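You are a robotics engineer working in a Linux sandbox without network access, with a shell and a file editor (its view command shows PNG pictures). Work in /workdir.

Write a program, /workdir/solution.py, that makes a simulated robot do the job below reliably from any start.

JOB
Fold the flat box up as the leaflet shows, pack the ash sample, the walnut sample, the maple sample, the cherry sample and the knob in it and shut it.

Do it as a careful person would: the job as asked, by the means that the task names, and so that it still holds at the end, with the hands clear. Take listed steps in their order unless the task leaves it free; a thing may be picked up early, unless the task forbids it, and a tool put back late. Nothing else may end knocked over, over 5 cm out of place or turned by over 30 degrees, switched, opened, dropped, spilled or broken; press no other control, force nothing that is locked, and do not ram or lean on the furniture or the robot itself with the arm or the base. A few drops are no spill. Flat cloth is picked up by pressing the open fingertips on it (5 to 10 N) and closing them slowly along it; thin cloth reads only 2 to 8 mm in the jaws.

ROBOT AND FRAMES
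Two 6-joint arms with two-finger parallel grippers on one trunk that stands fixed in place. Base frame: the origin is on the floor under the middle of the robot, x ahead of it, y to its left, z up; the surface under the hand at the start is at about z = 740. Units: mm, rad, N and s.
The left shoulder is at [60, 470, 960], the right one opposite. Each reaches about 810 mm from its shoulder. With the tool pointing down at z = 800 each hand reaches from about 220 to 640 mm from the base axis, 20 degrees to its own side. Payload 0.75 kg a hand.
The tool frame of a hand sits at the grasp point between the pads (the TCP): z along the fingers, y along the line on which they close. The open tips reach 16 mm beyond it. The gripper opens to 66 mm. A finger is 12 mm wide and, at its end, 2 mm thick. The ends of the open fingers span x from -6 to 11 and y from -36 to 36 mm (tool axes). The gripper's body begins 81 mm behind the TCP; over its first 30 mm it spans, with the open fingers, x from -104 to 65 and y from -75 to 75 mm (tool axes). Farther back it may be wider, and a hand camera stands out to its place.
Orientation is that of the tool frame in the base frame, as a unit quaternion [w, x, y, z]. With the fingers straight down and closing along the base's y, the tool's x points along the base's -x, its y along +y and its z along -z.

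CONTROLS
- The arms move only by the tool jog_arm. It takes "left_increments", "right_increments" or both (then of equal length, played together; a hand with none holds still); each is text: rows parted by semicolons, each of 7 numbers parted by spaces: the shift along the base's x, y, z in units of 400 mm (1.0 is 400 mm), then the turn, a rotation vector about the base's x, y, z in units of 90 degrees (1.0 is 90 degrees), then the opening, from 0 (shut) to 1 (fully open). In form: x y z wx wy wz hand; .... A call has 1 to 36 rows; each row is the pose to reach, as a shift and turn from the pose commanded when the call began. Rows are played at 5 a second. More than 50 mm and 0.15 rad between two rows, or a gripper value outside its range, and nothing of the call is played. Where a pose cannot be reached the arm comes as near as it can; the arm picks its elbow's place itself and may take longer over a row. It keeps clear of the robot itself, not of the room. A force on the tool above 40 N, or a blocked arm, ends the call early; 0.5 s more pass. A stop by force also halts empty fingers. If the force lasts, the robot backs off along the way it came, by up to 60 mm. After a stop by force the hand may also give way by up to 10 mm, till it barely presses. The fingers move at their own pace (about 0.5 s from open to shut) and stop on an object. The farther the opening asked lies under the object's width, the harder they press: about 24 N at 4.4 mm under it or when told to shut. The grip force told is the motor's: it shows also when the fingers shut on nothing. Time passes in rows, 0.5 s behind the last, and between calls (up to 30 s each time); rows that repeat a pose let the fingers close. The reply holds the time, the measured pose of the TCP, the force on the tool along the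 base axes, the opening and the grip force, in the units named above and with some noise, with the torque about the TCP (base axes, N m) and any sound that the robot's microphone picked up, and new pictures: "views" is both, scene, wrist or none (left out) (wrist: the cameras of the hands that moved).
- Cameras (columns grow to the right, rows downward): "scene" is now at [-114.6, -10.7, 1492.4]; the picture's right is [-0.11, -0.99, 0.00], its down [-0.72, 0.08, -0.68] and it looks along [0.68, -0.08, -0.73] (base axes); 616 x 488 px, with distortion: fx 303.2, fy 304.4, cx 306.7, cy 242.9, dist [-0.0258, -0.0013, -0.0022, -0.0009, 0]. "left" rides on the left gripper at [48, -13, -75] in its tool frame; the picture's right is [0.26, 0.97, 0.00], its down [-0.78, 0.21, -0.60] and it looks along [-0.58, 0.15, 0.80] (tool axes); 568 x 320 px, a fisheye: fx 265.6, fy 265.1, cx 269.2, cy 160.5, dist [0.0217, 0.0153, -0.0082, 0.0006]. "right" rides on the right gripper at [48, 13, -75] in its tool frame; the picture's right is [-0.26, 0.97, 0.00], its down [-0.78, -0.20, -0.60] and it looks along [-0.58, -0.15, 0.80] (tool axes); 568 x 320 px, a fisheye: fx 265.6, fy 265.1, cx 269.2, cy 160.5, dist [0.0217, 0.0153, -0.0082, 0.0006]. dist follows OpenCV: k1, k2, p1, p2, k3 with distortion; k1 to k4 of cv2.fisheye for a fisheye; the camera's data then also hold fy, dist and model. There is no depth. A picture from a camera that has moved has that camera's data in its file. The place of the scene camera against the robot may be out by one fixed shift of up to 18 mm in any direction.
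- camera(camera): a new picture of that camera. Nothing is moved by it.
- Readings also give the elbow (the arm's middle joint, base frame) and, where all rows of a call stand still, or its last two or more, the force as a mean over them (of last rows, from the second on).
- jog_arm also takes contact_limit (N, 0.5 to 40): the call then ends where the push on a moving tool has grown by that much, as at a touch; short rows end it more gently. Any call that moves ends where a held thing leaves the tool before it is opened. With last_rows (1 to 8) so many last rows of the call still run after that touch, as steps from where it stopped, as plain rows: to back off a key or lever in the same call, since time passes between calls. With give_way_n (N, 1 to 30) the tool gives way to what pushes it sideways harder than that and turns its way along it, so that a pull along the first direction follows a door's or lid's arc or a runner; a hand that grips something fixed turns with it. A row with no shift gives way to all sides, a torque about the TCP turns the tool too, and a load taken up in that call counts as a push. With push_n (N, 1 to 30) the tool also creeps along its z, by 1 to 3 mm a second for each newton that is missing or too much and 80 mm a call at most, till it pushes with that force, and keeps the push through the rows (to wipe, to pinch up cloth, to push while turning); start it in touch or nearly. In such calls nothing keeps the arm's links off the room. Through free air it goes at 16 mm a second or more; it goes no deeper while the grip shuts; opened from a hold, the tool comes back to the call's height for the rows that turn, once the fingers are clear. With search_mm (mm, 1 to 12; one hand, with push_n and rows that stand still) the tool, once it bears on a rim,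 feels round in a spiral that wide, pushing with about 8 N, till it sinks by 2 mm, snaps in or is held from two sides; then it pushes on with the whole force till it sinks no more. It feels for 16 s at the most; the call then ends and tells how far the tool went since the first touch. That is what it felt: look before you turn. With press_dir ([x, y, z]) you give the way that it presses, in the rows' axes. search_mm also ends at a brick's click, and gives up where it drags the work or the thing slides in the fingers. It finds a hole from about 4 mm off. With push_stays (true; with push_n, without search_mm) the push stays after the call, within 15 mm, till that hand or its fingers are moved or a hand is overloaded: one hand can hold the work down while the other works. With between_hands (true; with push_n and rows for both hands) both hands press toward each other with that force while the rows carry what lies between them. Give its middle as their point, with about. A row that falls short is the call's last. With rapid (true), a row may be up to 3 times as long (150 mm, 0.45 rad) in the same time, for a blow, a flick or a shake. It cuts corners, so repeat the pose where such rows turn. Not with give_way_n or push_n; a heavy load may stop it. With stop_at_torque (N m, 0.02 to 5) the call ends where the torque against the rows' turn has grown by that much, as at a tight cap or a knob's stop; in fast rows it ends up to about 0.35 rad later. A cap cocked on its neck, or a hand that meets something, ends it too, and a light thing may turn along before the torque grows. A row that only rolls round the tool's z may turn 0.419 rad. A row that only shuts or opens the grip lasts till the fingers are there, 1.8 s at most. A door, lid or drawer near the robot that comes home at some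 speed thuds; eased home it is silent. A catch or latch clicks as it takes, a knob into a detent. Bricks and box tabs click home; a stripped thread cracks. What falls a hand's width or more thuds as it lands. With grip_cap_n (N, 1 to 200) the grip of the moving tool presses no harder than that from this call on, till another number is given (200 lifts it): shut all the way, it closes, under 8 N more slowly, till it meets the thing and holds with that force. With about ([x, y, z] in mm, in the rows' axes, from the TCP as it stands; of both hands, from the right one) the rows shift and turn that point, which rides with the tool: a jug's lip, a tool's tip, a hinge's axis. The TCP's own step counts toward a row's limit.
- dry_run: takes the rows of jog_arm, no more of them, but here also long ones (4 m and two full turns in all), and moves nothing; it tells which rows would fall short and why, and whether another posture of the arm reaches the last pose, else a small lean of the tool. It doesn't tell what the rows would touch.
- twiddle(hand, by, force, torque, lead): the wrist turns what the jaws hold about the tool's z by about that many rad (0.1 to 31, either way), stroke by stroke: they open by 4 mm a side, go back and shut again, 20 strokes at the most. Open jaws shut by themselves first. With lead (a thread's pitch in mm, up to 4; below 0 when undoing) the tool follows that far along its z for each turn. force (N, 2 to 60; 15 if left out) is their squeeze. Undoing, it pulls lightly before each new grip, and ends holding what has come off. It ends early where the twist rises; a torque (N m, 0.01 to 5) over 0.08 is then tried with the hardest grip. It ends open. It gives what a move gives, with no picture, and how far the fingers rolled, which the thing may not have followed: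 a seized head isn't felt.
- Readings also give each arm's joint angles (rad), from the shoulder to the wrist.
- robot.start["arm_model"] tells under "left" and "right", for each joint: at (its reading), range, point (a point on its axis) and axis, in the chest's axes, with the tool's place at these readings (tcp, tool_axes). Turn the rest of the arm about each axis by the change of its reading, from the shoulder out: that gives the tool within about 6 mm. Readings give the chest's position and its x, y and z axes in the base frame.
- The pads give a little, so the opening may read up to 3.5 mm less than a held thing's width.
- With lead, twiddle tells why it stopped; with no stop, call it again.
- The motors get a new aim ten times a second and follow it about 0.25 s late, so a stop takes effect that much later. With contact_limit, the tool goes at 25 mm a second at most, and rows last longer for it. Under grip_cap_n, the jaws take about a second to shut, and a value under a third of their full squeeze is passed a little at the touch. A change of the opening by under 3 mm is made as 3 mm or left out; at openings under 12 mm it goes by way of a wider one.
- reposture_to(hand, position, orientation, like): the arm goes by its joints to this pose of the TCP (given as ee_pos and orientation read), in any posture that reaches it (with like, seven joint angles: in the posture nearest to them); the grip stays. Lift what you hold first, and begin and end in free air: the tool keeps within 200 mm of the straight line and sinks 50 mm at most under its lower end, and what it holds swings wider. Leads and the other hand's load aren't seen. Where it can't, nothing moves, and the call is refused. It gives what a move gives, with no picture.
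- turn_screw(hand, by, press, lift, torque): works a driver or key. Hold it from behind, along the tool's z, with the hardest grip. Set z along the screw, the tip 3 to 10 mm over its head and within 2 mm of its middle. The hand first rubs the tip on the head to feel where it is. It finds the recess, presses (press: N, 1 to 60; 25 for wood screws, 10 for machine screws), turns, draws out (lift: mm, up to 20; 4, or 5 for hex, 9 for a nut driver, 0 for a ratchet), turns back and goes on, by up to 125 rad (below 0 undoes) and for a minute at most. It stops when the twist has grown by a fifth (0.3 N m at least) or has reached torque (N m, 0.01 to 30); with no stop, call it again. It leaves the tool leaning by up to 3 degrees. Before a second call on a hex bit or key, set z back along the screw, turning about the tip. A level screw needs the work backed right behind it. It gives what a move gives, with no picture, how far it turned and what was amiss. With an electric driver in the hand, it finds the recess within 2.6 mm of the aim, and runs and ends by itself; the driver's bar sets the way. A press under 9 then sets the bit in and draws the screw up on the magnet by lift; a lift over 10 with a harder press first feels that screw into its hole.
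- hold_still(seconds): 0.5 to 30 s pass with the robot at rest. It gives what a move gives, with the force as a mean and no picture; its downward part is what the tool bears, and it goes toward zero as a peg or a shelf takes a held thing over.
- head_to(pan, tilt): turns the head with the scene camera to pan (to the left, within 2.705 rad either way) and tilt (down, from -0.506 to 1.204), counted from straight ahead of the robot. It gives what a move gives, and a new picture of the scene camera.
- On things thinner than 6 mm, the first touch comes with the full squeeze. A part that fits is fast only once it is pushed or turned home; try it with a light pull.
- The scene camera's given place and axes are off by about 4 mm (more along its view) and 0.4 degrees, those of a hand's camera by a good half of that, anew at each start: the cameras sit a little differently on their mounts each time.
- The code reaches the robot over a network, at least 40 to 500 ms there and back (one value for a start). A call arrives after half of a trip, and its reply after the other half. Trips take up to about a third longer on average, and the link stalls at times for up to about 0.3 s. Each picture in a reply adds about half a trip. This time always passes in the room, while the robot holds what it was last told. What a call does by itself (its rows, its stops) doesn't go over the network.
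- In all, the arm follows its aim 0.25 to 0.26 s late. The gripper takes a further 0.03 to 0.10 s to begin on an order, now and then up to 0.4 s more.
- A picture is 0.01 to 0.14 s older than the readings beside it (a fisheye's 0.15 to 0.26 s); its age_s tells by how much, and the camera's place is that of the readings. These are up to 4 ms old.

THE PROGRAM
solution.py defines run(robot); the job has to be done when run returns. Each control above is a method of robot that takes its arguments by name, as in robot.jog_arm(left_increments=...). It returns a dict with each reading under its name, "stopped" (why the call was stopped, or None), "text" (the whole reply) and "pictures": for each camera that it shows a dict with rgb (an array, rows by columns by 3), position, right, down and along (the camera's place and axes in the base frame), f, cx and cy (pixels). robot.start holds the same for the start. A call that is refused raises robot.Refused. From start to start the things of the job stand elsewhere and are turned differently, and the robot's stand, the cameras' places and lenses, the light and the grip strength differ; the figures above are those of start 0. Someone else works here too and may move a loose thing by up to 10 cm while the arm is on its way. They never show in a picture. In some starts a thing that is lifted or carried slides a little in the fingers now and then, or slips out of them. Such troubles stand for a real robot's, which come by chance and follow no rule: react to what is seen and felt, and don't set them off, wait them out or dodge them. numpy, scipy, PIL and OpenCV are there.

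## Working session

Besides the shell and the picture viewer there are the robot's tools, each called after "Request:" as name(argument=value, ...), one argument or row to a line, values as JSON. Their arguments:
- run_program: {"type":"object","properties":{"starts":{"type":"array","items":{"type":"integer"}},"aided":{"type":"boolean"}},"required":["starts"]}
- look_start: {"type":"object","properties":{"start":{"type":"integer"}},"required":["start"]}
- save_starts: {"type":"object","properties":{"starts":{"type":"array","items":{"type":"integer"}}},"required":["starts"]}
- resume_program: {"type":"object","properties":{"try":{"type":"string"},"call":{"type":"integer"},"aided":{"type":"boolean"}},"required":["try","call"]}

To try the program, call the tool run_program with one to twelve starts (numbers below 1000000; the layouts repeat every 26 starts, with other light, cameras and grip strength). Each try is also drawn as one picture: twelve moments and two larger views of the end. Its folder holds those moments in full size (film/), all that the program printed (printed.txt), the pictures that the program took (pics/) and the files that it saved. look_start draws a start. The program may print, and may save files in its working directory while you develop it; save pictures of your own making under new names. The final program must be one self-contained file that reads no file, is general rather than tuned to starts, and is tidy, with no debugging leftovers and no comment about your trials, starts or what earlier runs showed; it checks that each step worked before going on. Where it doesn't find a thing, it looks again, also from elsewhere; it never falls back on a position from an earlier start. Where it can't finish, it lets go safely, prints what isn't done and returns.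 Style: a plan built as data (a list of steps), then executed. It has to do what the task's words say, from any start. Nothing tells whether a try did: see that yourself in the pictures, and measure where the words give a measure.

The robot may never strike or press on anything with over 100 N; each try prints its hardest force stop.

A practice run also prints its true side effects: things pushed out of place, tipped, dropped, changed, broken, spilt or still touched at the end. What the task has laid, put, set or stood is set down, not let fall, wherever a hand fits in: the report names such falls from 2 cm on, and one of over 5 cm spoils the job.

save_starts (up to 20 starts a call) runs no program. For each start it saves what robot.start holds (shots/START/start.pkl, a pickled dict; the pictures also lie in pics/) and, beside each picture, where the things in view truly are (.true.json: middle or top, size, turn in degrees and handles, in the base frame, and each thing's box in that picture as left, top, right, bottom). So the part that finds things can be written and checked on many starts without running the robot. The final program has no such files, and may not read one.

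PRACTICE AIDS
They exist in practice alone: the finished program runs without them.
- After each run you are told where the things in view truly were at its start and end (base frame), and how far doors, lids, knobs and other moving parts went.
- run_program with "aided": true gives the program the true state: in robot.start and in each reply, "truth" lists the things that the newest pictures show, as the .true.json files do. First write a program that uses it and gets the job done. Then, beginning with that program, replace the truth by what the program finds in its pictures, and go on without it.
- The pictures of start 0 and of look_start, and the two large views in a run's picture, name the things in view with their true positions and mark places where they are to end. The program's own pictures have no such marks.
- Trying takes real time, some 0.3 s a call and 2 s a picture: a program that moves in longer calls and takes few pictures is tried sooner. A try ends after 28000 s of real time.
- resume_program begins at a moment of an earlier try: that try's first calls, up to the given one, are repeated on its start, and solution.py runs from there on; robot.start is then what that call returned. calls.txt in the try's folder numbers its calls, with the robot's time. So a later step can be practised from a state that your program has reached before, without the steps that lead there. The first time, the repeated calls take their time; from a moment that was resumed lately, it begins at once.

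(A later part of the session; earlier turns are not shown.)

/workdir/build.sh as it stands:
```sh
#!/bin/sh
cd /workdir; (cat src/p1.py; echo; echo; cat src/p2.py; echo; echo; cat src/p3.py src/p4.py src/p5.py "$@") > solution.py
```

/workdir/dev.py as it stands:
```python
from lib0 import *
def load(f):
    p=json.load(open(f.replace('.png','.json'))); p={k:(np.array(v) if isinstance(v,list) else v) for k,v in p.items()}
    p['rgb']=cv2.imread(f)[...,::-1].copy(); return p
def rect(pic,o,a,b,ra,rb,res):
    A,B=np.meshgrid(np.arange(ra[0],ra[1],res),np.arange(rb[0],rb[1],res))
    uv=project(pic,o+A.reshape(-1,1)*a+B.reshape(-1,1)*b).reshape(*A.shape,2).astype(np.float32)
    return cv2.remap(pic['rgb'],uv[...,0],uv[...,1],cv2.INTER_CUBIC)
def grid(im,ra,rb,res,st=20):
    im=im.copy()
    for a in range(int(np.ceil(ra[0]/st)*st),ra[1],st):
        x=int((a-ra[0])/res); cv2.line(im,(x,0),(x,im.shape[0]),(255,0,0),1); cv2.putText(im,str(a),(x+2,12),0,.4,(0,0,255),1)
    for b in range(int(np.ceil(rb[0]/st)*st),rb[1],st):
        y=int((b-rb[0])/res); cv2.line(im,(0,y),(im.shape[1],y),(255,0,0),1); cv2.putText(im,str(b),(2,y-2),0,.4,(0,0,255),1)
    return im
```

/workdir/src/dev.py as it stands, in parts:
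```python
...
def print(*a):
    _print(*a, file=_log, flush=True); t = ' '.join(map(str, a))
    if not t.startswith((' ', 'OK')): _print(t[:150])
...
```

```bash
cd /workdir && sed -n 331,640p src/p5.py; cat src/inject.py
```

```text
    if angles["front wall"] < 80:
        angles.update(sprung)
        raise Setback("the inner wall does not lie against the front wall")


def lock_tabs(job):
    """Pushes the inner wall down between the fingers till both tabs click, and flattens its top."""
    hand, point, axes = job.left, np.array([0, 89, 16.0]), leaning(Y, X, 0, 3)
    if job.rig.clicks < 2:
        job.hover(hand, point, axes, 35, height=58)
        job.descend(hand, point - Z * 4, axes)
        hand.line(gap=0, rows=2)
        job.play(5, grip_cap_n=12)
        for force in (8, 14, 20, 25, 30):
            if job.rig.clicks < 2 and hand.now()[2] > 7:
                hand.line(hand.now(), force=-Z * force, rows=2)
                job.play(2)
        hand.line(hand.now(), force=NO_FORCE, rows=2)
        hand.line(gap=35, rows=3)
        job.play(2, grip_cap_n=200)
        hand.by(Z * 70, step=15)
        job.play()
    point, axes = np.array([0, 85, 54.0]), leaning(X, Y, 0)
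    job.hover(hand, point, axes, FULL_GAP, height=35)
    job.press(hand, point, axes, FULL_GAP, 23)
    job.ease(hand)
    hand.by(Z * 40, step=10)
    job.play()
    if job.rig.clicks < 2:
        raise Setback("the tabs have not both clicked")
    job.box.angles.update({"wall top": 88.0, "inner wall": 92.0})


# ---------------------------------------------------------------- the lid

# How the lid may rest: open, or held down by its flap.
LID_SHAPES = ([{"back wall": 32 + 0.4 * lid, "lid": lid, "flap": 57.0} for lid in np.arange(1.0, 54, 13)]
              + [{"back wall": 87.0, "lid": lid, "flap": 88.0} for lid in np.arange(78.0, 95, 2)])


def on_lid(back, lid, distance, off=0):
    """A point of the lid at a distance from its crease, or off it toward the inside."""
    return (np.array([0, -91.5, 1.5]) + 51.3 * raised(-Y, back) + distance * raised(-Y, back + lid)
            + off * raised(-Y, back + lid + 90))


def behind_lid(axes, back, lid, distance):
    """Where the fingertips are when their corners bear on the lid's outside."""
    return on_lid(back, lid, distance, -1.5) - axes[:, 0] * 5 * np.clip(
        3 * axes[:, 0] @ raised(-Y, back + lid + 90), -1, 1)


def lift_lid(job):
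    """Pulls the lid up by its flap, so that the back crease keeps it clear of the table."""
    hand = job.right

    def on_flap(back):
        flap = raised(-Y, back + np.interp(back, [0, 30], [85, 64]))
        return (on_lid(back, 0, 172.8) + 22 * (flap - X), frame(X - flap, np.cross(flap, X)))

    point, axes = on_flap(0)
    job.hover(hand, point - axes[:, 2] * 60, axes, 56, height=0)
    hand.line(point, axes)
    hand.line(gap=0, rows=3)
    job.play(2)
    for back in range(3, 64, 3):
        hand.line(*on_flap(back), force=2 * raised(-Y, back) + raised(-Y, back + 90), step=12)
    job.play()
    for back in range(63, 29, -4):
        hand.line(*on_flap(back), force=NO_FORCE, step=15)
    hand.line(gap=50, rows=3)
    hand.by(-hand.aim()[1][:, 2] * 60, step=15)
    job.play()
    job.box.angles.update({"back wall": 16.0, "lid": 1.0, "flap": 60.0})
    job.withdraw(hand)
    job.look(hand, bent=["back wall"])
    job.expect("back wall", 11)


def push_lid_up(job):
    """The fingers go under the lid's end and push till the back wall is upright. They slide
    outward as they go, since pushing toward the box would buckle the lid's crease."""
    hand, axes = job.right, leaning(X, -Y, 57)
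    rest = job.box.angles["back wall"] + 0.77 * job.box.angles["lid"]

    def under(back, overlap):
        return on_lid(back, 0, 173.7, -1.5) - overlap * raised(-Y, max(back, 45.5)) - axes[:, 0] * 5

    start = np.maximum(under(rest - 8, 28), [-np.inf, -np.inf, 36])
    job.hover(hand, start - Y * 100, axes, 50, height=50)
    hand.line(start - Y * 60, axes, step=25)
    job.play(settle=True)
    hand.line(start, step=10)
    path = [(under(back, np.interp(back, [rest, 99], [28, 14])), back)
            for back in np.arange(99, max(rest, 22) - 3, -3)[::-1]]
    for point, back in path:
        hand.line(point, force=raised(-Y, back), step=12)
    job.play()
    return path


def raise_back_wall(job):
    hand = job.right
    for point, back in push_lid_up(job)[::-2]:
        hand.line(point, force=NO_FORCE, step=20)
    hand.by(-Y * 60, step=20)
    job.play()
    job.box.angles.update({"back wall": 32.0, "lid": 1.0})
    job.look(bent=["back wall"])
    job.expect("back wall", 22)


def push_sprung_lid_up(job):
    """Once the lid is creased, its wings pass the ears only if the back wall itself is pushed."""
    hand, axes = job.right, leaning(X, -Y, 50)
    start = np.array([0, -150, 38.0])
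    job.hover(hand, start, axes, 50, height=20)
    hand.line(start, axes)
    job.play(settle=True)
    for lid, distance in ((0, -10), (0, 0), (30, 5), (55, 12), (57, 100)):
        hand.line(behind_lid(axes, 90, lid, distance), force=2 * Y, step=6)
    job.play(settle=True)


def swing_lid_over(job):
    """The right hand pushes the lid over the box till its wings are between the sides."""
    hand = job.right

    def lower(angles):
        for lid in angles:
            axes = leaning(X, -Y, np.interp(lid, [20, 60], [57, 50]))
            hand.line(behind_lid(axes, 90, lid, 100), axes, force=raised(-Y, 90 + lid), step=10)
        job.play(settle=True)

    if job.box.angles["lid"] < 40:
        push_lid_up(job)
        for stage in np.reshape(range(10, 53, 3), (3, -1)):
            lower(stage)
    else:
        push_sprung_lid_up(job)
    job.box.angles.update({"back wall": 87.0, "lid": 65.0})
    job.ease(job.left)
    job.hold = None
    job.left.line(np.array([0, 135, 70.0]))
    job.left.by(Z * 100, step=20)
    job.play(settle=True)
    lower((56, 58, 60, 62))


def on_top(lid):
    """Where a finger bears on the lid, near its front edge."""
    return on_lid(88, lid, 137, -1.5)


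def lower_lid(job, **how):
    job.play(2, **how)
    if job.left.now(-1)[2] > job.left.aim(-1)[0][2] + 9:
        raise Setback("the flap does not go in")


def tuck_flap(job):
    """The left hand pinches the corner between lid and flap, and lowers the flap into the box,
    which the right hand backs."""
    left, right, lid = job.left, job.right, max(71, job.box.angles["lid"])

    def astride(lid, flap):
        way = 88 + lid + flap
        chord = (on_lid(88, lid, 173.2) + np.interp(flap, [55, 110], [34, 26]) * raised(-Y, way)
                 - 1.5 * raised(-Y, way + 90) - on_top(lid))
        return on_top(lid), leaning(Y, X, 0, heading(chord[1:])), min(norm(chord), FULL_GAP)

    job.hover(left, *astride(lid, 42), -1, 45)
    left.line(*astride(lid, 42), force=-1.5 * Z, finger=-1, step=5)
    job.play(settle=True)
    for point in ((0, -45, 125), (0, -120, 70), (0, -110, 40)):
        right.line(np.array(point, float), force=NO_FORCE, step=15)
    job.play(settle=True)
    right.line(behind_lid(right.aim()[1], 88, 0, -12), force=Y, step=4)
    job.play()
    right.line(force=2.5 * Y, rows=8)
    for flap in range(50, 121, 5):
        left.line(*astride(lid, flap), finger=-1)
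    job.play(3)
    nearer = (left.now(-1) - on_top(lid))[1] - 7    # to the corner, where the same gap bends less
    left.line(gap=left.gap - np.clip(nearer, 0, 10), finger=-1, rows=2)
    left.line(*astride(83, 120)[:2], finger=-1, step=3)
    right.line(force=NO_FORCE, rows=8)
    lower_lid(job)
    left.line(on_top(83), leaning(Y, X, 0, 8), FULL_GAP, finger=-1)
    right.by(-Y * 30)
    job.play()


def look_at_lid(job):
    """By how many degrees the lid gapes, with the hands off it."""
    box = job.box
    job.withdraw()
    for _ in range(2):
        box.angles.update(LID_SHAPES[likeness([job.view()], box, LID_SHAPES).argmax()])
        job.find_box()
    return 180 - box.angles["back wall"] - box.angles["lid"]


def shut_lid(job):
    """Goes on from however the lid stands. The flap's spring against the front wall keeps it shut."""
    left, gape = job.left, look_at_lid(job)
    if gape > 30:
        job.prepare(FOR_LID, FRONT_WALL)
        swing_lid_over(job)
        tuck_flap(job)
    elif gape > 11:                     # the flap stands on the front wall
        job.hover(job.right, np.array([0, -45, 55.0]), leaning(X, -Y, 50), 50)
        tuck_flap(job)
    else:
        job.hover(left, on_top(92 - gape), leaning(Y, X, 0, 8), FULL_GAP, -1, 25)
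    for _ in range(2):
        left.line(on_top(91.3), force=-3 * Z, finger=-1, step=3)
        lower_lid(job, settle=True)
    left.by(Z * 16, force=NO_FORCE, step=2)
    job.play()
    if look_at_lid(job) > 4:
        raise Setback("the lid does not stay shut")


# ---------------------------------------------------------------- the plan

# Where the box has to be for both arms to reach its parts, and how it gets there.
FOR_NEAR_SIDE = Station((435, -55, 0), drag)
FOR_FAR_SIDE = Station((378, -72, -4), tow_by_side)
FOR_FRONT = Station((412, 42, 0), tow_by_side)
FOR_LID = Station((418, 120, -1), tow_by_front)

# How one hand presses the box on the table while the other works.
BASE_FAR = Hold("left", (45, 20, 3), 38, 1, 66, 20)
BASE_NEAR = Hold("left", (-35, 20, 3), 35, 1, 40, 20)
BASE_BACK = Hold("right", (0, -35, 3), 40, 1, 0, 20)
BASE_MIDDLE = Hold("left", (0, 10, 3), 18, 1, 66, 12)
LID_NEAR = Hold("left", (-30, -200, 3), 40, -1, 40, 20)
LID_FAR = Hold("left", (35, -200, 3), 40, -1, 20, 20)
LID_MIDDLE = Hold("left", (0, -190, 3), 40, -1, 40, 20)
FRONT_WALL = Hold("left", (0, 82, 54), 50, 1, 60, 8)

Step = namedtuple("Step", "title station hold action details attempts", defaults=[{}, 4])

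PLAN = [
    Step("calibrate the arms", None, None, calibrate),
    Step("clear a place to fold", None, None, set_aside, attempts=10),
    Step("fold the near side", FOR_NEAR_SIDE, BASE_FAR, fold_panel,
         dict(panel="near side", place=5, most=160, least=72, roll=-1, lean=(0, 35))),
    Step("fold the near back ear", FOR_NEAR_SIDE, BASE_FAR, fold_ear,
         dict(hand="right", panel="near back ear", roll=-1)),
    Step("fold the far side", FOR_FAR_SIDE, BASE_NEAR, fold_panel,
         dict(panel="far side", place=5, most=158, least=72, roll=1, lean=(12, 35))),
    Step("fold the far back ear", FOR_FAR_SIDE, BASE_NEAR, fold_ear,
         dict(hand="right", panel="far back ear", roll=1)),
    Step("fold the far front ear", FOR_FRONT, BASE_BACK, fold_ear,
         dict(hand="left", panel="far front ear", roll=1, most=160)),
    Step("fold the near front ear", FOR_FRONT, BASE_BACK, fold_ear,
         dict(hand="left", panel="near front ear", roll=-1, most=160)),
    Step("raise the front wall", FOR_FRONT, BASE_BACK, raise_front_wall),
    Step("crease the top of the front wall", FOR_FRONT, BASE_BACK, crease_wall_top),
    Step("roll the inner wall over the ears", FOR_FRONT, BASE_BACK, roll_inner_wall),
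    Step("lock the tabs", FOR_FRONT, BASE_BACK, lock_tabs),
    Step("fold the far wing", FOR_LID, LID_NEAR, fold_panel,
         dict(panel="far wing", place=-215, most=171, least=80, roll=1, lean=(12, 30))),
    Step("fold the near wing", FOR_LID, LID_FAR, fold_panel,
         dict(panel="near wing", place=-215, most=171, least=80, roll=-1, lean=(0, 30))),
    Step("fold the flap", FOR_LID, LID_MIDDLE, fold_panel,
         dict(panel="flap", place=0, most=120, least=45, roll=-1, toe=(-3, -15))),
    Step("lift the lid", FOR_LID, BASE_MIDDLE, lift_lid),
    Step("raise the back wall", FOR_LID, BASE_MIDDLE, raise_back_wall),
    Step("pack the ash sample", FOR_LID, None, pack, dict(name="ash sample", place=0), attempts=8),
    Step("pack the walnut sample", FOR_LID, None, pack, dict(name="walnut sample", place=1), attempts=8),
    Step("pack the maple sample", FOR_LID, None, pack, dict(name="maple sample", place=2), attempts=8),
    Step("pack the cherry sample", FOR_LID, None, pack, dict(name="cherry sample", place=3), attempts=8),
    Step("pack the knob", FOR_LID, None, pack, dict(name="knob", place=4), attempts=8),
    Step("shut the lid", None, None, shut_lid, attempts=6),
]


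def carry_out(job, step):
    """Tries a step a few times; returns whether it worked."""
    for _ in range(step.attempts):
        try:
            job.prepare(step.station, step.hold)
            step.action(job, **step.details)
            return True
        except (Setback, job.robot.Refused) as trouble:
            print(f"{step.title}: {trouble}")
            try:
                job.recover()
            except (Setback, job.robot.Refused) as trouble:
                print(f"backing out: {trouble}")
    return False


def run(robot):
    job = Job(robot)
    for number, step in enumerate(PLAN):
        if not carry_out(job, step):
            print("Not done:", "; ".join(left.title for left in PLAN[number:]))
            return
    print("The box is folded, packed and shut.")

# ---- fault injection (dev)
INJ = dict(rng=None, puts=0, slip=None, shut=0)
_put2, _play2, _swing, _tuck, _lower = put, Rig.play, swing_lid_over, tuck_flap, lower_lid
def put(job, th, grip, axes, pose, floor, lift):
    if INJ['rng'] is None:
        r = INJ['rng'] = np.random.default_rng(int(abs(job.robot.start['left_ee_pos'][0]) * 10 + abs(job.box.pose[0]) * 100))
        INJ['when'] = {False: r.integers(5), True: r.integers(5)}; INJ['n'] = {False: 0, True: 0}
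    k = bool(floor > TABLE)
    if INJ['n'][k] == INJ['when'][k]: INJ['slip'] = INJ['rng'].uniform(0.15, 1.0)
    INJ['n'][k] += 1; INJ['thing'] = th
    _put2(job, th, grip, axes, pose, floor, lift)
def play(rig, *a, **k):
    if k.get('loaded') and INJ['slip']:
        h = rig.hands[0]; f = INJ['slip']; INJ['slip'] = None; h.rows = h.rows[:max(1, int(len(h.rows) * f))]; h.q = h.rows[-1].q
        _play2(rig, 0); h.line(gap=h.width + 4, rows=2); h.line(rows=3); h.line(gap=12, rows=2); _play2(rig, 2)
        rig.robot.camera(camera='scene'); t = rig.robot.T[INJ['thing'].name]
        print('INJECT slip', t['name'], round(f, 2), 'at', h.body.at(*h.now()).round(), '->', t['centre'], 'tilt', t['tilt'])
        raise Setback('the held thing left the tool')
    _play2(rig, *a, **k)
Rig.play = play
def tuck_flap(job):
    INJ['shut'] += 1
    if INJ['shut'] == 1 and INJ['rng'].random() < 0.5: raise Setback('INJECT after swing')
    _tuck(job)
def lower_lid(job, **how):
    if not INJ.get('loose'):
        INJ['loose'] = 1; job.left.rows = [r._replace(gap=r.gap + 13) for r in job.left.rows]; job.left.gap += 13; print('INJECT loose')
    _lower(job, **how)
```

```bash
cd /workdir && cat src/dev.py; cat lg.sh; cat ed.py
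```

```text
# ---- DEV
import pickle, base64, traceback, time as _time
np.set_printoptions(precision=1, suppress=True, linewidth=220)
TN = {'right side':'near side','left side':'far side','right front ear':'near front ear','left front ear':'far front ear','right back ear':'near back ear','left back ear':'far back ear','right lid wing':'near wing','left lid wing':'far wing','lid flap':'flap'}
def _short(n): return ''.join(w[0] for w in n.split()) if ' ' in n else n
_print, _log = print, open('log.txt', 'w')
def print(*a):
    _print(*a, file=_log, flush=True); t = ' '.join(map(str, a))
    if not t.startswith((' ', 'OK')): _print(t[:150])
class Spy:
    def __init__(s, robot):
        s.r, s.Refused, s.start, s.n, s.t = robot, robot.Refused, robot.start, 0, robot.start.get('time', 0); s.A = {}; s.was = np.zeros(3); s.T = {}; s.told = {}; s.note(robot.start)
    def note(s, reply):
        s.t = reply.get('time', s.t); s.last = reply
        if any(t['name'] == 'flat box' for t in reply.get('truth', [])): s.F = {t['name']: t for t in reply['truth']}
        for t in reply.get('truth', []):
            s.T[t['name']] = t
            if 'now' in t and t['name'].startswith('flat box '): s.A[TN.get(t['name'][9:], t['name'][9:])] = t['now']
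        if reply.get('stopped'): print('   STOP', s.n, reply['stopped'][:150])
        for l in reply['text'].splitlines():
            if l.startswith('heard') or 'short' in l or 'reach' in l: print('   >>', s.n, l[:150])
    def __getattr__(s, name):
        def call(**kw):
            reply = getattr(s.r, name)(**kw); s.n += 1; s.note(reply); return reply
        return call
    def pose(s):
        t = s.F['flat box']; o = np.array(t['centre'][:2]); y = t['yaw'] + 180
        M = [((0, 0), o)]
        for k, piv, up in (('right side', (-91.5, 0), []), ('left side', (91.5, 0), []), ('front wall', (0, 91.5), []), ('back wall', (0, -91.5), []), ('lid', (0, -142.8), ['back wall']), ('lid flap', (0, -316), ['back wall', 'lid'])):
            if 'flat box ' + k in s.F and all(abs(s.A.get(n, 99)) < 3 for n in up): M.append((piv, np.array(s.F['flat box ' + k]['pivot'][:2])))
        R = about(Z, y); A = np.array([[1, 0, -(R @ [*p, 0])[1]] for p, _ in M] + [[0, 1, (R @ [*p, 0])[0]] for p, _ in M] + [[0, 0, 60]]); e = np.array([c - o - (R @ [*p, 0])[:2] for p, c in M])
        d = np.linalg.lstsq(A, np.r_[e[:, 0], e[:, 1], 0], rcond=None)[0]
        return np.array([*(o + d[:2]), wrap(y + np.degrees(d[2]))])
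    def changes(s, who=''):
        told = s.told.setdefault(who, {}); c = {k: v for k, v in s.A.items() if abs(v - told.get(k, 0)) > 1.5}; told.update(c)
        return ' '.join(f'{_short(k)}={v:.0f}' for k, v in c.items())
_look, _adjust, _sight, _put, _find, _lift, _bear = Job.look, adjust, sight, put, find_things, Crease.lift, Crease.bear_down
LASTFIT = [None]
def adjust(*a):
    LASTFIT[0] = r = _adjust(*a); return r
def _err(job):
    e = job.box.pose - job.robot.pose(); g = getattr(job, 'gauge', np.zeros(3))
    d = about(Z, g[2])[:2, :2] @ (job.box.pose[:2] - getattr(job, 'g0', job.box.pose)[:2]) - (job.box.pose[:2] - getattr(job, 'g0', job.box.pose)[:2])
    return e - g - [*d, 0]
def look(job, *hands, bent=()):
    spy = job.robot; before = job.box.pose.copy()
    try: _look(job, *hands, bent=bent)
    finally:
        if spy.T:
            off = ' '.join(f'{_short(k)} {v:.0f}/{spy.A[k]:.0f}' for k, v in job.box.angles.items() if k in spy.A and (k in bent or abs(v - spy.A[k]) > 5))
            if VERBOSE or bent or norm(_err(job)[:2]) > 2.5 or off: print(f'   look{spy.n} {"".join(h.name[0] for h in hands)} {job.box.pose} err{_err(job)} fit{LASTFIT[0][0]}/{LASTFIT[0][1]} {off}')
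        elif bent: print(f'   look{spy.n} {job.box.pose} fit{LASTFIT[0][0]}/{LASTFIT[0][1]}', {_short(k): round(job.box.angles[k]) for k in bent})
Job.look = look
def _terr(job, th):
    t = job.robot.T.get(th.name)
    if t: return np.array([*(th.pose[:2] - t['centre'][:2] - getattr(job, 'gauge', np.zeros(3))[:2]), 0 if th.round else wrap(th.pose[2] - t['yaw'] - 90, 180), t['centre'][2] - th.floor - th.height / 2, t['tilt']])
def sight(job, hand, *a):
    th = hand.body; b = _terr(job, th)
    try: _sight(job, hand, *a)
    finally:
        if VERBOSE or b is None or np.abs(_terr(job, th)).max() > 3.5: print(f'   sight{job.robot.n} {th.name} {th.pose} before{b} after{_terr(job, th)} fit{LASTFIT[0][0]}/{LASTFIT[0][1]}')
def put(job, th, *a):
    w = job.left.width
    try: _put(job, th, *a)
    finally:
        if VERBOSE or not job.robot.T or np.abs(_terr(job, th)).max() > 3.5: print(f'   put{job.robot.n} {th.name} w{w} err{_terr(job, th)}')
def lift(c, *a):
    try: _lift(c, *a)
    finally: print(f'   lift{c.job.robot.n} squeeze {c.squeeze} rest {c.rest:.0f} hinge {c.hinge} {c.job.robot.changes()}')
Crease.lift = lift
def bear(c, most):
    a = _bear(c, most); print(f'   bent{c.job.robot.n} {a:.0f} torque {c.torque:.0f} F{c.hand.force} {c.job.robot.changes()}'); return a
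Crease.bear_down = bear
_play = Rig.play
def play(rig, *a, **k):
    moving = [h for h in rig.hands if h.rows]
    try: _play(rig, *a, **k)
    finally:
        spy = rig.robot; c = spy.changes('trace'); b = ''
        if spy.T:
            b = spy.pose()
            if norm(b - spy.was) > 1.5: spy.was = b
            else: b = ''
        print(f'      {spy.n}', *[f'{h.name[0]}{h.now()} d{h.now() - h.aim()[0]} g{h.width:.0f}' for h in moving], c, b)
        if TRACE[0]:
            for cam in ('scene', 'left', 'right'):
                p = spy.camera(camera=cam)['pictures'][cam]['rgb']
Rig.play = play
TRACE = [False]
def run(robot):
    spy = Spy(robot); job = Job(spy); first = 0
    if STATES and spy.t > 1:
        first, state, calls = pickle.loads(base64.b64decode(STATES[min(STATES, key=lambda t: abs(t - spy.t))]))
        for o, d in zip([job.box, job.left, job.right, *job.things.values()], state['objects']): o.__dict__.update(d)
        job.scene_errors, job.gauge, job.g0, job.rig.clicks, job.rig.calls = state['misc']; spy.n = calls; job.whites = state.get('whites', job.whites)
        if first: job.station, job.hold = PLAN[first - 1].station, PLAN[first - 1].hold if state['held'] else None
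    for number, step in list(enumerate(PLAN))[first:min(LAST + 1, first + STEPS)]:
        TRACE[0] = number in PICS; c0 = _time.process_time()
        try: ok = carry_out(job, step._replace(attempts=ATTEMPTS) if ATTEMPTS and number != 1 else step)
        except Exception: print(' ' + traceback.format_exc()); print('CRASH', number, traceback.format_exc()[-300:]); return
        if number == 0 and spy.T:
            job.gauge, job.g0 = job.box.pose - spy.pose(), job.box.pose.copy(); print('   gauge', job.gauge, 'fit', LASTFIT[0][0].sum(), LASTFIT[0][1].sum())
        print(f'{"OK" if ok else "FAILED"} {number} {step.title} call {spy.n} t {spy.t} cpu {_time.process_time() - c0:.0f}', spy.changes())
        if not ok: break
        objs = [{k: v for k, v in o.__dict__.items() if k not in ('prisms', 'body')} for o in [job.box, job.left, job.right, *job.things.values()]]
        pickle.dump((number + 1, dict(objects=objs, whites=job.whites, held=job.hold is not None, misc=(job.scene_errors, getattr(job, 'gauge', np.zeros(3)), getattr(job, 'g0', np.zeros(3)), job.rig.clicks, job.rig.calls)), spy.n), open(f'state{number}.pkl', 'wb'))
#!/bin/sh
# lg.sh RUN FROM TO : log lines of steps FROM..TO, holder readings dropped
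awk -v a=$2 -v b=$3 'BEGIN{k=-1} {L[n++]=$0} /^(OK|FAILED) /{k=$2; if(k>=a&&k<=b) for(i=0;i<n;i++) print L[i]; n=0} END{if(k<b) for(i=0;i<n;i++) print L[i]}' runs/$1/log.txt | sed -E 's/ +/ /g; s/\[ /[/g; s/ \]/]/g; s/([0-9])\.([] ])/\1\2/g' | cut -c1-${W:-130}
class F:
    def __init__(s,n): s.p=f'/workdir/src/{n}.py'; s.t=open(s.p).read()
    def sub(s,a,b):
        assert s.t.count(a)==1,(s.t.count(a),a); s.t=s.t.replace(a,b); s.save()
    def cut(s,a,b,new):
        assert s.t.count(a)==1,(s.t.count(a),a); i=s.t.index(a); j=s.t.index(b,i); s.t=s.t[:i]+new+s.t[j:]; s.save()
    def save(s): open(s.p,'w').write(s.t)
p1,p2,p3,p4,p5,dev=[F(n) for n in 'p1 p2 p3 p4 p5 dev'.split()]
```

```bash
cd /workdir
./build.sh && python3 -m pyflakes solution.py 2>&1 | head; python3 -c "import solution; print(len(solution.PLAN))"; awk 'length>110' solution.py | wc -l
```

```text
python3.13: No module named pyflakes
23
1
```

Request:
run_program(
  starts=[100,101,102,103,104,105,106,107,108,109,110,111],
  aided=false,
)

```text
start 100: the program ran to its end; ended at 1265 s after 657 calls; force stops 0; side effects: none; picture: runs/063_start100/film.png
truly, at the start (base frame, mm): flat box middle [382.0, -186.0, 741.0], turned 171.0 degrees; ash sample middle [349.0, 65.0, 749.0], turned -86.0 degrees; flat box inside top [381.0, -187.0, 743.0], turned 171.0 degrees; walnut sample middle [451.0, 62.0, 749.0], turned -117.0 degrees; maple sample middle [578.0, 46.0, 749.0], turned -114.0 degrees; cherry sample middle [382.0, 179.0, 749.0], turned -82.0 degrees; knob middle [551.0, 164.0, 754.0], turned -116.0 degrees; flat box right side middle [266.0, -168.0, 741.0], turned to 0.0 degrees (shut 90.0, open 0.0); flat box right front ear middle [284.0, -52.0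, 741.0], turned to -0.0 degrees (shut 90.0, open 0.0); flat box front wall middle [399.0, -70.0, 741.0], turned to -0.0 degrees (shut 90.0, open 0.0); flat box wall top middle [404.0, -41.0, 741.0], turned to -0.0 degrees (shut 90.0, open 0.0); flat box inner wall middle [408.0, -13.0, 741.0], turned to -0.0 degrees (shut 90.0, open 0.0); flat box right back ear middle [248.0, -283.0, 741.0], turned to 0.0 degrees (shut 90.0, open 0.0); flat box back wall middle [364.0, -302.0, 741.0], turned to -0.0 degrees (shut 90.0, open 0.0); flat box left side middle [497.0, -203.0, 741.0], turned to 0.0 degrees (shut 90.0, open 0.0); flat box left front ear middle [515.0, -87.0, 741.0], turned to -0.0 degrees (shut 90.0, open 0.0)
truly, at the end (base frame, mm): flat box middle [409.0, 140.0, 741.0], turned 178.0 degrees; flat box inside top [409.0, 139.0, 743.0], turned 178.0 degrees; flat box wall top middle [412.0, 229.0, 793.0], turned to 88.1 degrees (shut 90.0, open 0.0); flat box front wall middle [412.0, 232.0, 767.0], turned to 89.4 degrees (shut 90.0, open 0.0); flat box inner wall middle [412.0, 225.0, 768.0], turned to 91.0 degrees (shut 90.0, open 0.0); flat box lid flap middle [412.0, 221.0, 767.0], turned to 85.8 degrees (shut 90.0, open 0.0); flat box right side middle [317.0, 144.0, 767.0], turned to 89.5 degrees (shut 90.0, open 0.0); flat box right lid wing middle [322.0, 139.0, 770.0], turned to 89.3 degrees (shut 90.0, open 0.0); flat box lid middle [409.0, 133.0, 790.0], turned to 93.9 degrees (shut 90.0, open 0.0); flat box left side middle [500.0, 137.0, 767.0], turned to 89.8 degrees (shut 90.0, open 0.0); flat box right back ear middle [343.0, 54.0, 767.0], turned to 89.5 degrees (shut 90.0, open 0.0); flat box back wall middle [406.0, 48.0, 767.0],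 turned to 87.6 degrees (shut 90.0, open 0.0); leaflet middle [739.0, -265.0, 873.0], turned -86.0 degrees
truly, parts that move: flat box right side turns from 90 (shut) to 0 (open) degrees: 0 at the start, 0 to 156.9 on the way, 89.5 at the end; flat box right front ear turns from 90 (shut) to 0 (open) degrees: -0 at the start, -64.7 to 158.3 on the way, 89.6 at the end; flat box front wall turns from 90 (shut) to 0 (open) degrees: -0 at the start, -0 to 91.1 on the way, 89.4 at the end; flat box wall top turns from 90 (shut) to 0 (open) degrees: -0 at the start, -0 to 97 on the way, 88.1 at the end; flat box inner wall turns from 90 (shut) to 0 (open) degrees: -0 at the start, -0 to 109.6 on the way, 91 at the end; flat box right back ear turns from 90 (shut) to 0 (open) degrees: 0 at the start, -64.6 to 172 on the way, 89.5 at the end; flat box back wall turns from 90 (shut) to 0 (open) degrees: -0 at the start, -0 to 90.6 on the way, 87.6 at the end; flat box left side turns from 90 (shut) to 0 (open) degrees: 0 at the start, 0 to 160.4 on the way, 89.8 at the end
The box is folded, packed and shut.

start 101: the program ran to its end; ended at 1317 s after 719 calls; force stops 0; side effects: none; picture: runs/063_start101/film.png
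truly, at the start (base frame, mm): flat box middle [478.0, -187.0, 741.0], turned 160.0 degrees; ash sample middle [406.0, 60.0, 749.0], turned -59.0 degrees; flat box inside top [477.0, -189.0, 743.0], turned 160.0 degrees; walnut sample middle [510.0, 64.0, 749.0], turned -117.0 degrees; maple sample middle [611.0, 61.0, 749.0], turned -87.0 degrees; cherry sample middle [461.0, 177.0, 749.0], turned -69.0 degrees; knob middle [568.0, 146.0, 754.0], turned -109.0 degrees; flat box right side middle [368.0, -147.0, 741.0], turned to 0.0 degrees (shut 90.0, open 0.0); flat box right front ear middle [408.0, -37.0, 741.0], turned to -0.0 degrees (shut 90.0, open 0.0); flat box right back ear middle [328.0, -257.0, 741.0], turned to 0.0 degrees (shut 90.0, open 0.0); flat box front wall middle [518.0, -77.0, 741.0], turned to -0.0 degrees (shut 90.0, open 0.0); flat box wall top middle [528.0, -50.0, 741.0], turned to -0.0 degrees (shut 90.0, open 0.0); flat box back wall middle [438.0, -297.0, 741.0], turned to -0.0 degrees (shut 90.0, open 0.0); flat box inner wall middle [538.0, -23.0, 741.0], turned to -0.0 degrees (shut 90.0, open 0.0); flat box right lid wing middle [298.0, -369.0, 741.0], turned to 0.0 degrees (shut 90.0, open 0.0); flat box left side middle [588.0, -227.0, 741.0], turned to 0.0 degrees (shut 90.0, open 0.0)
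truly, at the end (base frame, mm): flat box middle [409.0, 133.0, 741.0], turned -179.0 degrees; flat box wall top middle [408.0, 221.0, 793.0], turned to 88.5 degrees (shut 90.0, open 0.0); flat box front wall middle [408.0, 225.0, 767.0], turned to 89.4 degrees (shut 90.0, open 0.0); flat box lid flap middle [408.0, 213.0, 771.0], turned to 87.2 degrees (shut 90.0, open 0.0); flat box inner wall middle [408.0, 217.0, 768.0], turned to 90.7 degrees (shut 90.0, open 0.0); flat box right lid wing middle [322.0, 128.0, 773.0], turned to 89.6 degrees (shut 90.0, open 0.0); flat box right side middle [317.0, 132.0, 767.0], turned to 89.3 degrees (shut 90.0, open 0.0); flat box lid middle [409.0, 126.0, 792.0], turned to 92.5 degrees (shut 90.0, open 0.0); flat box left side middle [500.0, 134.0, 767.0], turned to 89.9 degrees (shut 90.0, open 0.0); flat box right back ear middle [347.0, 43.0, 767.0], turned to 89.4 degrees (shut 90.0, open 0.0); flat box back wall middle [410.0, 40.0, 767.0], turned to 87.5 degrees (shut 90.0, open 0.0)
truly, parts that move: flat box right side turns from 90 (shut) to 0 (open) degrees: 0 at the start, 0 to 158.7 on the way, 89.3 at the end; flat box right front ear turns from 90 (shut) to 0 (open) degrees: -0 at the start, -70.5 to 159.9 on the way, 89.6 at the end; flat box right back ear turns from 90 (shut) to 0 (open) degrees: 0 at the start, -70.5 to 170.9 on the way, 89.4 at the end; flat box front wall turns from 90 (shut) to 0 (open) degrees: -0 at the start, -0 to 90.5 on the way, 89.4 at the end; flat box wall top turns from 90 (shut) to 0 (open) degrees: -0 at the start, -0 to 97.3 on the way, 88.5 at the end; flat box back wall turns from 90 (shut) to 0 (open) degrees: -0 at the start, -0.2 to 90.5 on the way, 87.5 at the end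; flat box inner wall turns from 90 (shut) to 0 (open) degrees: -0 at the start, -0 to 109.3 on the way, 90.7 at the end; flat box right lid wing turns from 90 (shut) to 0 (open) degrees: 0 at the start, 0 to 172 on the way, 89.6 at the end
The box is folded, packed and shut.

start 102: the program ran to its end; ended at 1382 s after 691 calls; force stops 0; side effects: none; picture: runs/063_start102/film.png
truly, at the start (base frame, mm): flat box middle [488.0, -236.0, 741.0], turned -177.0 degrees; ash sample middle [342.0, 50.0, 749.0], turned -97.0 degrees; flat box inside top [488.0, -237.0, 743.0], turned -177.0 degrees; walnut sample middle [476.0, 36.0, 749.0], turned -89.0 degrees; maple sample middle [596.0, 90.0, 749.0], turned -92.0 degrees; cherry sample middle [390.0, 139.0, 749.0], turned -105.0 degrees; knob middle [559.0, 10.0, 754.0], turned -127.0 degrees; flat box right front ear middle [366.0, -123.0, 741.0], turned to -0.0 degrees (shut 90.0, open 0.0); flat box right side middle [371.0, -241.0, 741.0], turned to 0.0 degrees (shut 90.0, open 0.0); flat box front wall middle [482.0, -118.0, 741.0], turned to -0.0 degrees (shut 90.0, open 0.0); flat box wall top middle [481.0, -90.0, 741.0], turned to -0.0 degrees (shut 90.0, open 0.0); flat box inner wall middle [480.0, -61.0, 741.0], turned to -0.0 degrees (shut 90.0, open 0.0); flat box right back ear middle [376.0, -357.0, 741.0], turned to 0.0 degrees (shut 90.0, open 0.0); flat box left front ear middle [599.0, -113.0, 741.0], turned to -0.0 degrees (shut 90.0, open 0.0); flat box back wall middle [493.0, -353.0, 741.0], turned to -0.0 degrees (shut 90.0, open 0.0); flat box left side middle [605.0, -230.0, 741.0], turned to 0.0 degrees (shut 90.0, open 0.0)
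truly, at the end (base frame, mm): flat box middle [422.0, 113.0, 741.0], turned -178.0 degrees; flat box inside top [422.0, 112.0, 743.0], turned -178.0 degrees; flat box wall top middle [419.0, 202.0, 793.0], turned to 88.6 degrees (shut 90.0, open 0.0); flat box front wall middle [419.0, 205.0, 767.0], turned to 89.4 degrees (shut 90.0, open 0.0); flat box lid flap middle [420.0, 194.0, 772.0], turned to 87.4 degrees (shut 90.0, open 0.0); flat box inner wall middle [420.0, 198.0, 768.0], turned to 90.6 degrees (shut 90.0, open 0.0); flat box right lid wing middle [336.0, 107.0, 773.0], turned to 92.7 degrees (shut 90.0, open 0.0); flat box right side middle [330.0, 111.0, 767.0], turned to 89.2 degrees (shut 90.0, open 0.0); flat box lid middle [422.0, 106.0, 793.0], turned to 92.3 degrees (shut 90.0, open 0.0); flat box left side middle [514.0, 116.0, 767.0], turned to 89.2 degrees (shut 90.0, open 0.0); flat box right back ear middle [362.0, 23.0, 767.0], turned to 89.5 degrees (shut 90.0, open 0.0); flat box back wall middle [425.0, 21.0, 767.0], turned to 87.5 degrees (shut 90.0, open 0.0)
truly, parts that move: flat box right front ear turns from 90 (shut) to 0 (open) degrees: -0 at the start, -68.7 to 158.4 on the way, 89.6 at the end; flat box right side turns from 90 (shut) to 0 (open) degrees: 0 at the start, 0 to 158.1 on the way, 89.2 at the end; flat box front wall turns from 90 (shut) to 0 (open) degrees: -0 at the start, -0 to 90.7 on the way, 89.4 at the end; flat box wall top turns from 90 (shut) to 0 (open) degrees: -0 at the start, -0 to 98.7 on the way, 88.6 at the end; flat box inner wall turns from 90 (shut) to 0 (open) degrees: -0 at the start, -0 to 109.5 on the way, 90.6 at the end; flat box right back ear turns from 90 (shut) to 0 (open) degrees: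 0 at the start, -68.6 to 172 on the way, 89.5 at the end; flat box left front ear turns from 90 (shut) to 0 (open) degrees: -0 at the start, -71.3 to 160.7 on the way, 89.6 at the end; flat box back wall turns from 90 (shut) to 0 (open) degrees: -0 at the start, -0.2 to 90.5 on the way, 87.5 at the end
The box is folded, packed and shut.

start 103: the program ran to its end; ended at 1230 s after 687 calls; force stops 0; side effects: none; picture: runs/063_start103/film.png
truly, at the start (base frame, mm): flat box middle [415.0, -182.0, 741.0], turned 180.0 degrees; ash sample middle [323.0, 85.0, 749.0], turned -94.0 degrees; flat box inside top [415.0, -184.0, 743.0], turned 180.0 degrees; walnut sample middle [437.0, 77.0, 749.0], turned -89.0 degrees; maple sample middle [585.0, 81.0, 749.0], turned -94.0 degrees; cherry sample middle [435.0, 165.0, 749.0], turned -87.0 degrees; knob middle [512.0, 120.0, 754.0], turned -71.0 degrees; flat box right side middle [298.0, -182.0, 741.0], turned to 0.0 degrees (shut 90.0, open 0.0); flat box back wall middle [415.0, -299.0, 741.0], turned to -0.0 degrees (shut 90.0, open 0.0); flat box front wall middle [415.0, -65.0, 741.0], turned to -0.0 degrees (shut 90.0, open 0.0); flat box right back ear middle [298.0, -299.0, 741.0], turned to 0.0 degrees (shut 90.0, open 0.0); flat box right front ear middle [298.0, -64.0, 741.0], turned to -0.0 degrees (shut 90.0, open 0.0); flat box wall top middle [415.0, -36.0, 741.0], turned to -0.0 degrees (shut 90.0, open 0.0); flat box left side middle [532.0, -182.0, 741.0], turned to 0.0 degrees (shut 90.0, open 0.0); flat box inner wall middle [415.0, -7.0, 741.0], turned to -0.0 degrees (shut 90.0, open 0.0); flat box left back ear middle [532.0, -299.0, 741.0], turned to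 0.0 degrees (shut 90.0, open 0.0)
truly, at the end (base frame, mm): flat box middle [413.0, 118.0, 741.0], turned 180.0 degrees; flat box inside top [413.0, 117.0, 743.0], turned 180.0 degrees; flat box wall top middle [414.0, 207.0, 793.0], turned to 88.6 degrees (shut 90.0, open 0.0); flat box front wall middle [414.0, 210.0, 767.0], turned to 89.4 degrees (shut 90.0, open 0.0); flat box inner wall middle [414.0, 203.0, 768.0], turned to 90.6 degrees (shut 90.0, open 0.0); flat box lid flap middle [414.0, 199.0, 770.0], turned to 86.8 degrees (shut 90.0, open 0.0); flat box right side middle [321.0, 119.0, 767.0], turned to 89.3 degrees (shut 90.0, open 0.0); flat box right lid wing middle [326.0, 115.0, 772.0], turned to 88.8 degrees (shut 90.0, open 0.0); flat box lid middle [413.0, 111.0, 792.0], turned to 92.9 degrees (shut 90.0, open 0.0); flat box left side middle [505.0, 118.0, 767.0], turned to 89.3 degrees (shut 90.0, open 0.0); flat box right back ear middle [349.0, 30.0, 767.0], turned to 89.6 degrees (shut 90.0, open 0.0); flat box back wall middle [413.0, 26.0, 767.0], turned to 87.6 degrees (shut 90.0, open 0.0); leaflet middle [764.0, -246.0, 873.0], turned -106.0 degrees
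truly, parts that move: flat box right side turns from 90 (shut) to 0 (open) degrees: 0 at the start, 0 to 158.3 on the way, 89.3 at the end; flat box back wall turns from 90 (shut) to 0 (open) degrees: -0 at the start, -0.3 to 90.5 on the way, 87.6 at the end; flat box front wall turns from 90 (shut) to 0 (open) degrees: -0 at the start, -0 to 90.7 on the way, 89.4 at the end; flat box right back ear turns from 90 (shut) to 0 (open) degrees: 0 at the start, -69.5 to 172 on the way, 89.6 at the end; flat box right front ear turns from 90 (shut) to 0 (open) degrees: -0 at the start, -69.5 to 157.3 on the way, 89.6 at the end; flat box wall top turns from 90 (shut) to 0 (open) degrees: -0 at the start, -0 to 99.2 on the way, 88.6 at the end; flat box left side turns from 90 (shut) to 0 (open) degrees: 0 at the start, 0 to 159.9 on the way, 89.3 at the end; flat box inner wall turns from 90 (shut) to 0 (open) degrees: -0 at the start, -0 to 109.4 on the way, 90.6 at the end
The box is folded, packed and shut.

start 104: the program ran to its end; ended at 1083 s after 498 calls; force stops 0; side effects: none; picture: runs/063_start104/film.png
truly, at the start (base frame, mm): flat box middle [487.0, -220.0, 741.0], turned 165.0 degrees; ash sample middle [352.0, 46.0, 749.0], turned -116.0 degrees; flat box inside top [486.0, -222.0, 743.0], turned 165.0 degrees; walnut sample middle [488.0, 50.0, 749.0], turned -113.0 degrees; maple sample middle [623.0, 78.0, 749.0], turned -93.0 degrees; cherry sample middle [423.0, 172.0, 749.0], turned -74.0 degrees; knob middle [562.0, 181.0, 754.0], turned -76.0 degrees; flat box right side middle [373.0, -190.0, 741.0], turned to 0.0 degrees (shut 90.0, open 0.0); flat box right front ear middle [403.0, -77.0, 741.0], turned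 to -0.0 degrees (shut 90.0, open 0.0); flat box right back ear middle [344.0, -303.0, 741.0], turned to 0.0 degrees (shut 90.0, open 0.0); flat box front wall middle [517.0, -107.0, 741.0], turned to -0.0 degrees (shut 90.0, open 0.0); flat box wall top middle [524.0, -79.0, 741.0], turned to -0.0 degrees (shut 90.0, open 0.0); flat box inner wall middle [531.0, -51.0, 741.0], turned to -0.0 degrees (shut 90.0, open 0.0); flat box back wall middle [457.0, -333.0, 741.0], turned to -0.0 degrees (shut 90.0, open 0.0); flat box right lid wing middle [324.0, -418.0, 741.0], turned to 0.0 degrees (shut 90.0, open 0.0); flat box left side middle [600.0, -250.0, 741.0], turned to 0.0 degrees (shut 90.0, open 0.0)
truly, at the end (base frame, mm): flat box middle [410.0, 35.0, 742.0], turned -179.0 degrees; ash sample middle [396.0, 304.0, 749.0], turned 180.0 degrees; flat box inside top [410.0, 34.0, 743.0], turned -179.0 degrees; walnut sample middle [540.0, 302.0, 749.0], turned 180.0 degrees; maple sample middle [611.0, 301.0, 749.0], turned 180.0 degrees; cherry sample middle [325.0, 304.0, 749.0], turned -180.0 degrees; knob middle [466.0, 301.0, 754.0], turned -136.0 degrees; flat box lid flap middle [414.0, -301.0, 742.0], turned to 0.0 degrees (shut 90.0, open 0.0); flat box right lid wing middle [306.0, -199.0, 742.0], turned to 0.1 degrees (shut 90.0, open 0.0); flat box wall top middle [408.0, 159.0, 785.0], turned to 29.5 degrees (shut 90.0, open 0.0); flat box lid middle [412.0, -194.0, 741.0], turned to 0.0 degrees (shut 90.0, open 0.0); flat box inner wall middle [408.0, 138.0, 801.0], turned to 68.9 degrees (shut 90.0, open 0.0); flat box front wall middle [408.0, 143.0, 762.0], turned to 51.8 degrees (shut 90.0, open 0.0); flat box right front ear middle [346.0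, 124.0, 767.0], turned to 87.1 degrees (shut 90.0, open 0.0); flat box left lid wing middle [519.0, -196.0, 742.0], turned to 0.1 degrees (shut 90.0, open 0.0); flat box left front ear middle [473.0, 127.0, 769.0], turned to 84.5 degrees (shut 90.0, open 0.0)
truly, parts that move: flat box right side turns from 90 (shut) to 0 (open) degrees: 0 at the start, 0 to 158.6 on the way, 89.7 at the end; flat box right front ear turns from 90 (shut) to 0 (open) degrees: -0 at the start, -70.3 to 157.5 on the way, 87.1 at the end; flat box right back ear turns from 90 (shut) to 0 (open) degrees: 0 at the start, -70.2 to 172 on the way, 91.7 at the end; flat box front wall turns from 90 (shut) to 0 (open) degrees: -0 at the start, -0 to 90.7 on the way, 51.8 at the end; flat box wall top turns from 90 (shut) to 0 (open) degrees: -0 at the start, -0 to 57.7 on the way, 29.5 at the end; flat box inner wall turns from 90 (shut) to 0 (open) degrees: -0 at the start, -0 to 132.1 on the way, 68.9 at the end; flat box back wall turns from 90 (shut) to 0 (open) degrees: -0 at the start, -0.1 to 0.5 on the way, -0 at the end; flat box right lid wing turns from 90 (shut) to 0 (open) degrees: 0 at the start, 0 to 0.1 on the way, 0.1 at the end
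roll the inner wall over the ears: the inner wall does not lie against the front wall
roll the inner wall over the ears: the inner wall does not lie against the front wall
roll the inner wall over the ears: the inner wall does not lie against the front wall
roll the inner wall over the ears: the inner wall does not lie against the front wall
Not done: roll the inner wall over the ears; lock the tabs; fold the far wing; fold the near wing; fold the flap; lift the lid; raise the back wall; pack the ash sample; pack the walnut sample; pack the maple sample; pack the cherry sample; pack the knob; shut the lid

start 105: the program ran to its end; ended at 1189 s after 670 calls; force stops 0; side effects: none; picture: runs/063_start105/film.png
truly, at the start (base frame, mm): flat box middle [387.0, -221.0, 741.0], turned 170.0 degrees; ash sample middle [346.0, 66.0, 749.0], turned -91.0 degrees; flat box inside top [387.0, -223.0, 743.0], turned 170.0 degrees; walnut sample middle [445.0, 63.0, 749.0], turned -68.0 degrees; maple sample middle [600.0, 85.0, 749.0], turned -103.0 degrees; cherry sample middle [393.0, 185.0, 749.0], turned -124.0 degrees; knob middle [558.0, 172.0, 754.0], turned -58.0 degrees; flat box right front ear middle [292.0, -86.0, 741.0], turned to -0.0 degrees (shut 90.0, open 0.0); flat box right side middle [272.0, -201.0, 741.0], turned to 0.0 degrees (shut 90.0, open 0.0); flat box front wall middle [407.0, -106.0, 741.0], turned to -0.0 degrees (shut 90.0, open 0.0); flat box wall top middle [412.0, -77.0, 741.0], turned to -0.0 degrees (shut 90.0, open 0.0); flat box inner wall middle [417.0, -49.0, 741.0], turned to -0.0 degrees (shut 90.0, open 0.0); flat box right back ear middle [252.0, -316.0, 741.0], turned to 0.0 degrees (shut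 90.0, open 0.0); flat box back wall middle [367.0, -337.0, 741.0], turned to -0.0 degrees (shut 90.0, open 0.0); flat box left front ear middle [523.0, -126.0, 741.0], turned to -0.0 degrees (shut 90.0, open 0.0); flat box left side middle [503.0, -241.0, 741.0], turned to 0.0 degrees (shut 90.0, open 0.0)
truly, at the end (base frame, mm): flat box middle [415.0, 131.0, 741.0], turned -179.0 degrees; flat box inside top [415.0, 129.0, 743.0], turned -179.0 degrees; flat box wall top middle [414.0, 219.0, 793.0], turned to 88.2 degrees (shut 90.0, open 0.0); flat box inner wall middle [414.0, 215.0, 768.0], turned to 91.0 degrees (shut 90.0, open 0.0); flat box lid flap middle [414.0, 211.0, 770.0], turned to 86.9 degrees (shut 90.0, open 0.0); flat box right lid wing middle [329.0, 125.0, 772.0], turned to 92.6 degrees (shut 90.0, open 0.0); flat box right side middle [323.0, 129.0, 767.0], turned to 89.8 degrees (shut 90.0, open 0.0); flat box lid middle [415.0, 123.0, 792.0], turned to 92.8 degrees (shut 90.0, open 0.0); flat box left side middle [507.0, 132.0, 767.0], turned to 89.3 degrees (shut 90.0, open 0.0); flat box right back ear middle [353.0, 41.0, 767.0], turned to 89.5 degrees (shut 90.0, open 0.0); flat box back wall middle [416.0, 38.0, 767.0], turned to 87.6 degrees (shut 90.0, open 0.0)
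truly, parts that move: flat box right front ear turns from 90 (shut) to 0 (open) degrees: -0 at the start, -72.3 to 157.7 on the way, 89.6 at the end; flat box right side turns from 90 (shut) to 0 (open) degrees: 0 at the start, 0 to 159.2 on the way, 89.8 at the end; flat box front wall turns from 90 (shut) to 0 (open) degrees: -0 at the start, -0 to 90.5 on the way, 89.4 at the end; flat box wall top turns from 90 (shut) to 0 (open) degrees: -0 at the start, -0 to 97.7 on the way, 88.2 at the end; flat box inner wall turns from 90 (shut) to 0 (open) degrees: -0 at the start, -0 to 109.3 on the way, 91 at the end; flat box right back ear turns from 90 (shut) to 0 (open) degrees: 0 at the start, -72.3 to 172 on the way, 89.5 at the end; flat box back wall turns from 90 (shut) to 0 (open) degrees: -0 at the start, -0 to 90.5 on the way, 87.6 at the end; flat box left front ear turns from 90 (shut) to 0 (open) degrees: -0 at the start, -74.5 to 161 on the way, 89.6 at the end
The box is folded, packed and shut.

start 106: the program ran to its end; ended at 1211 s after 695 calls; force stops 0; side effects: none; picture: runs/063_start106/film.png
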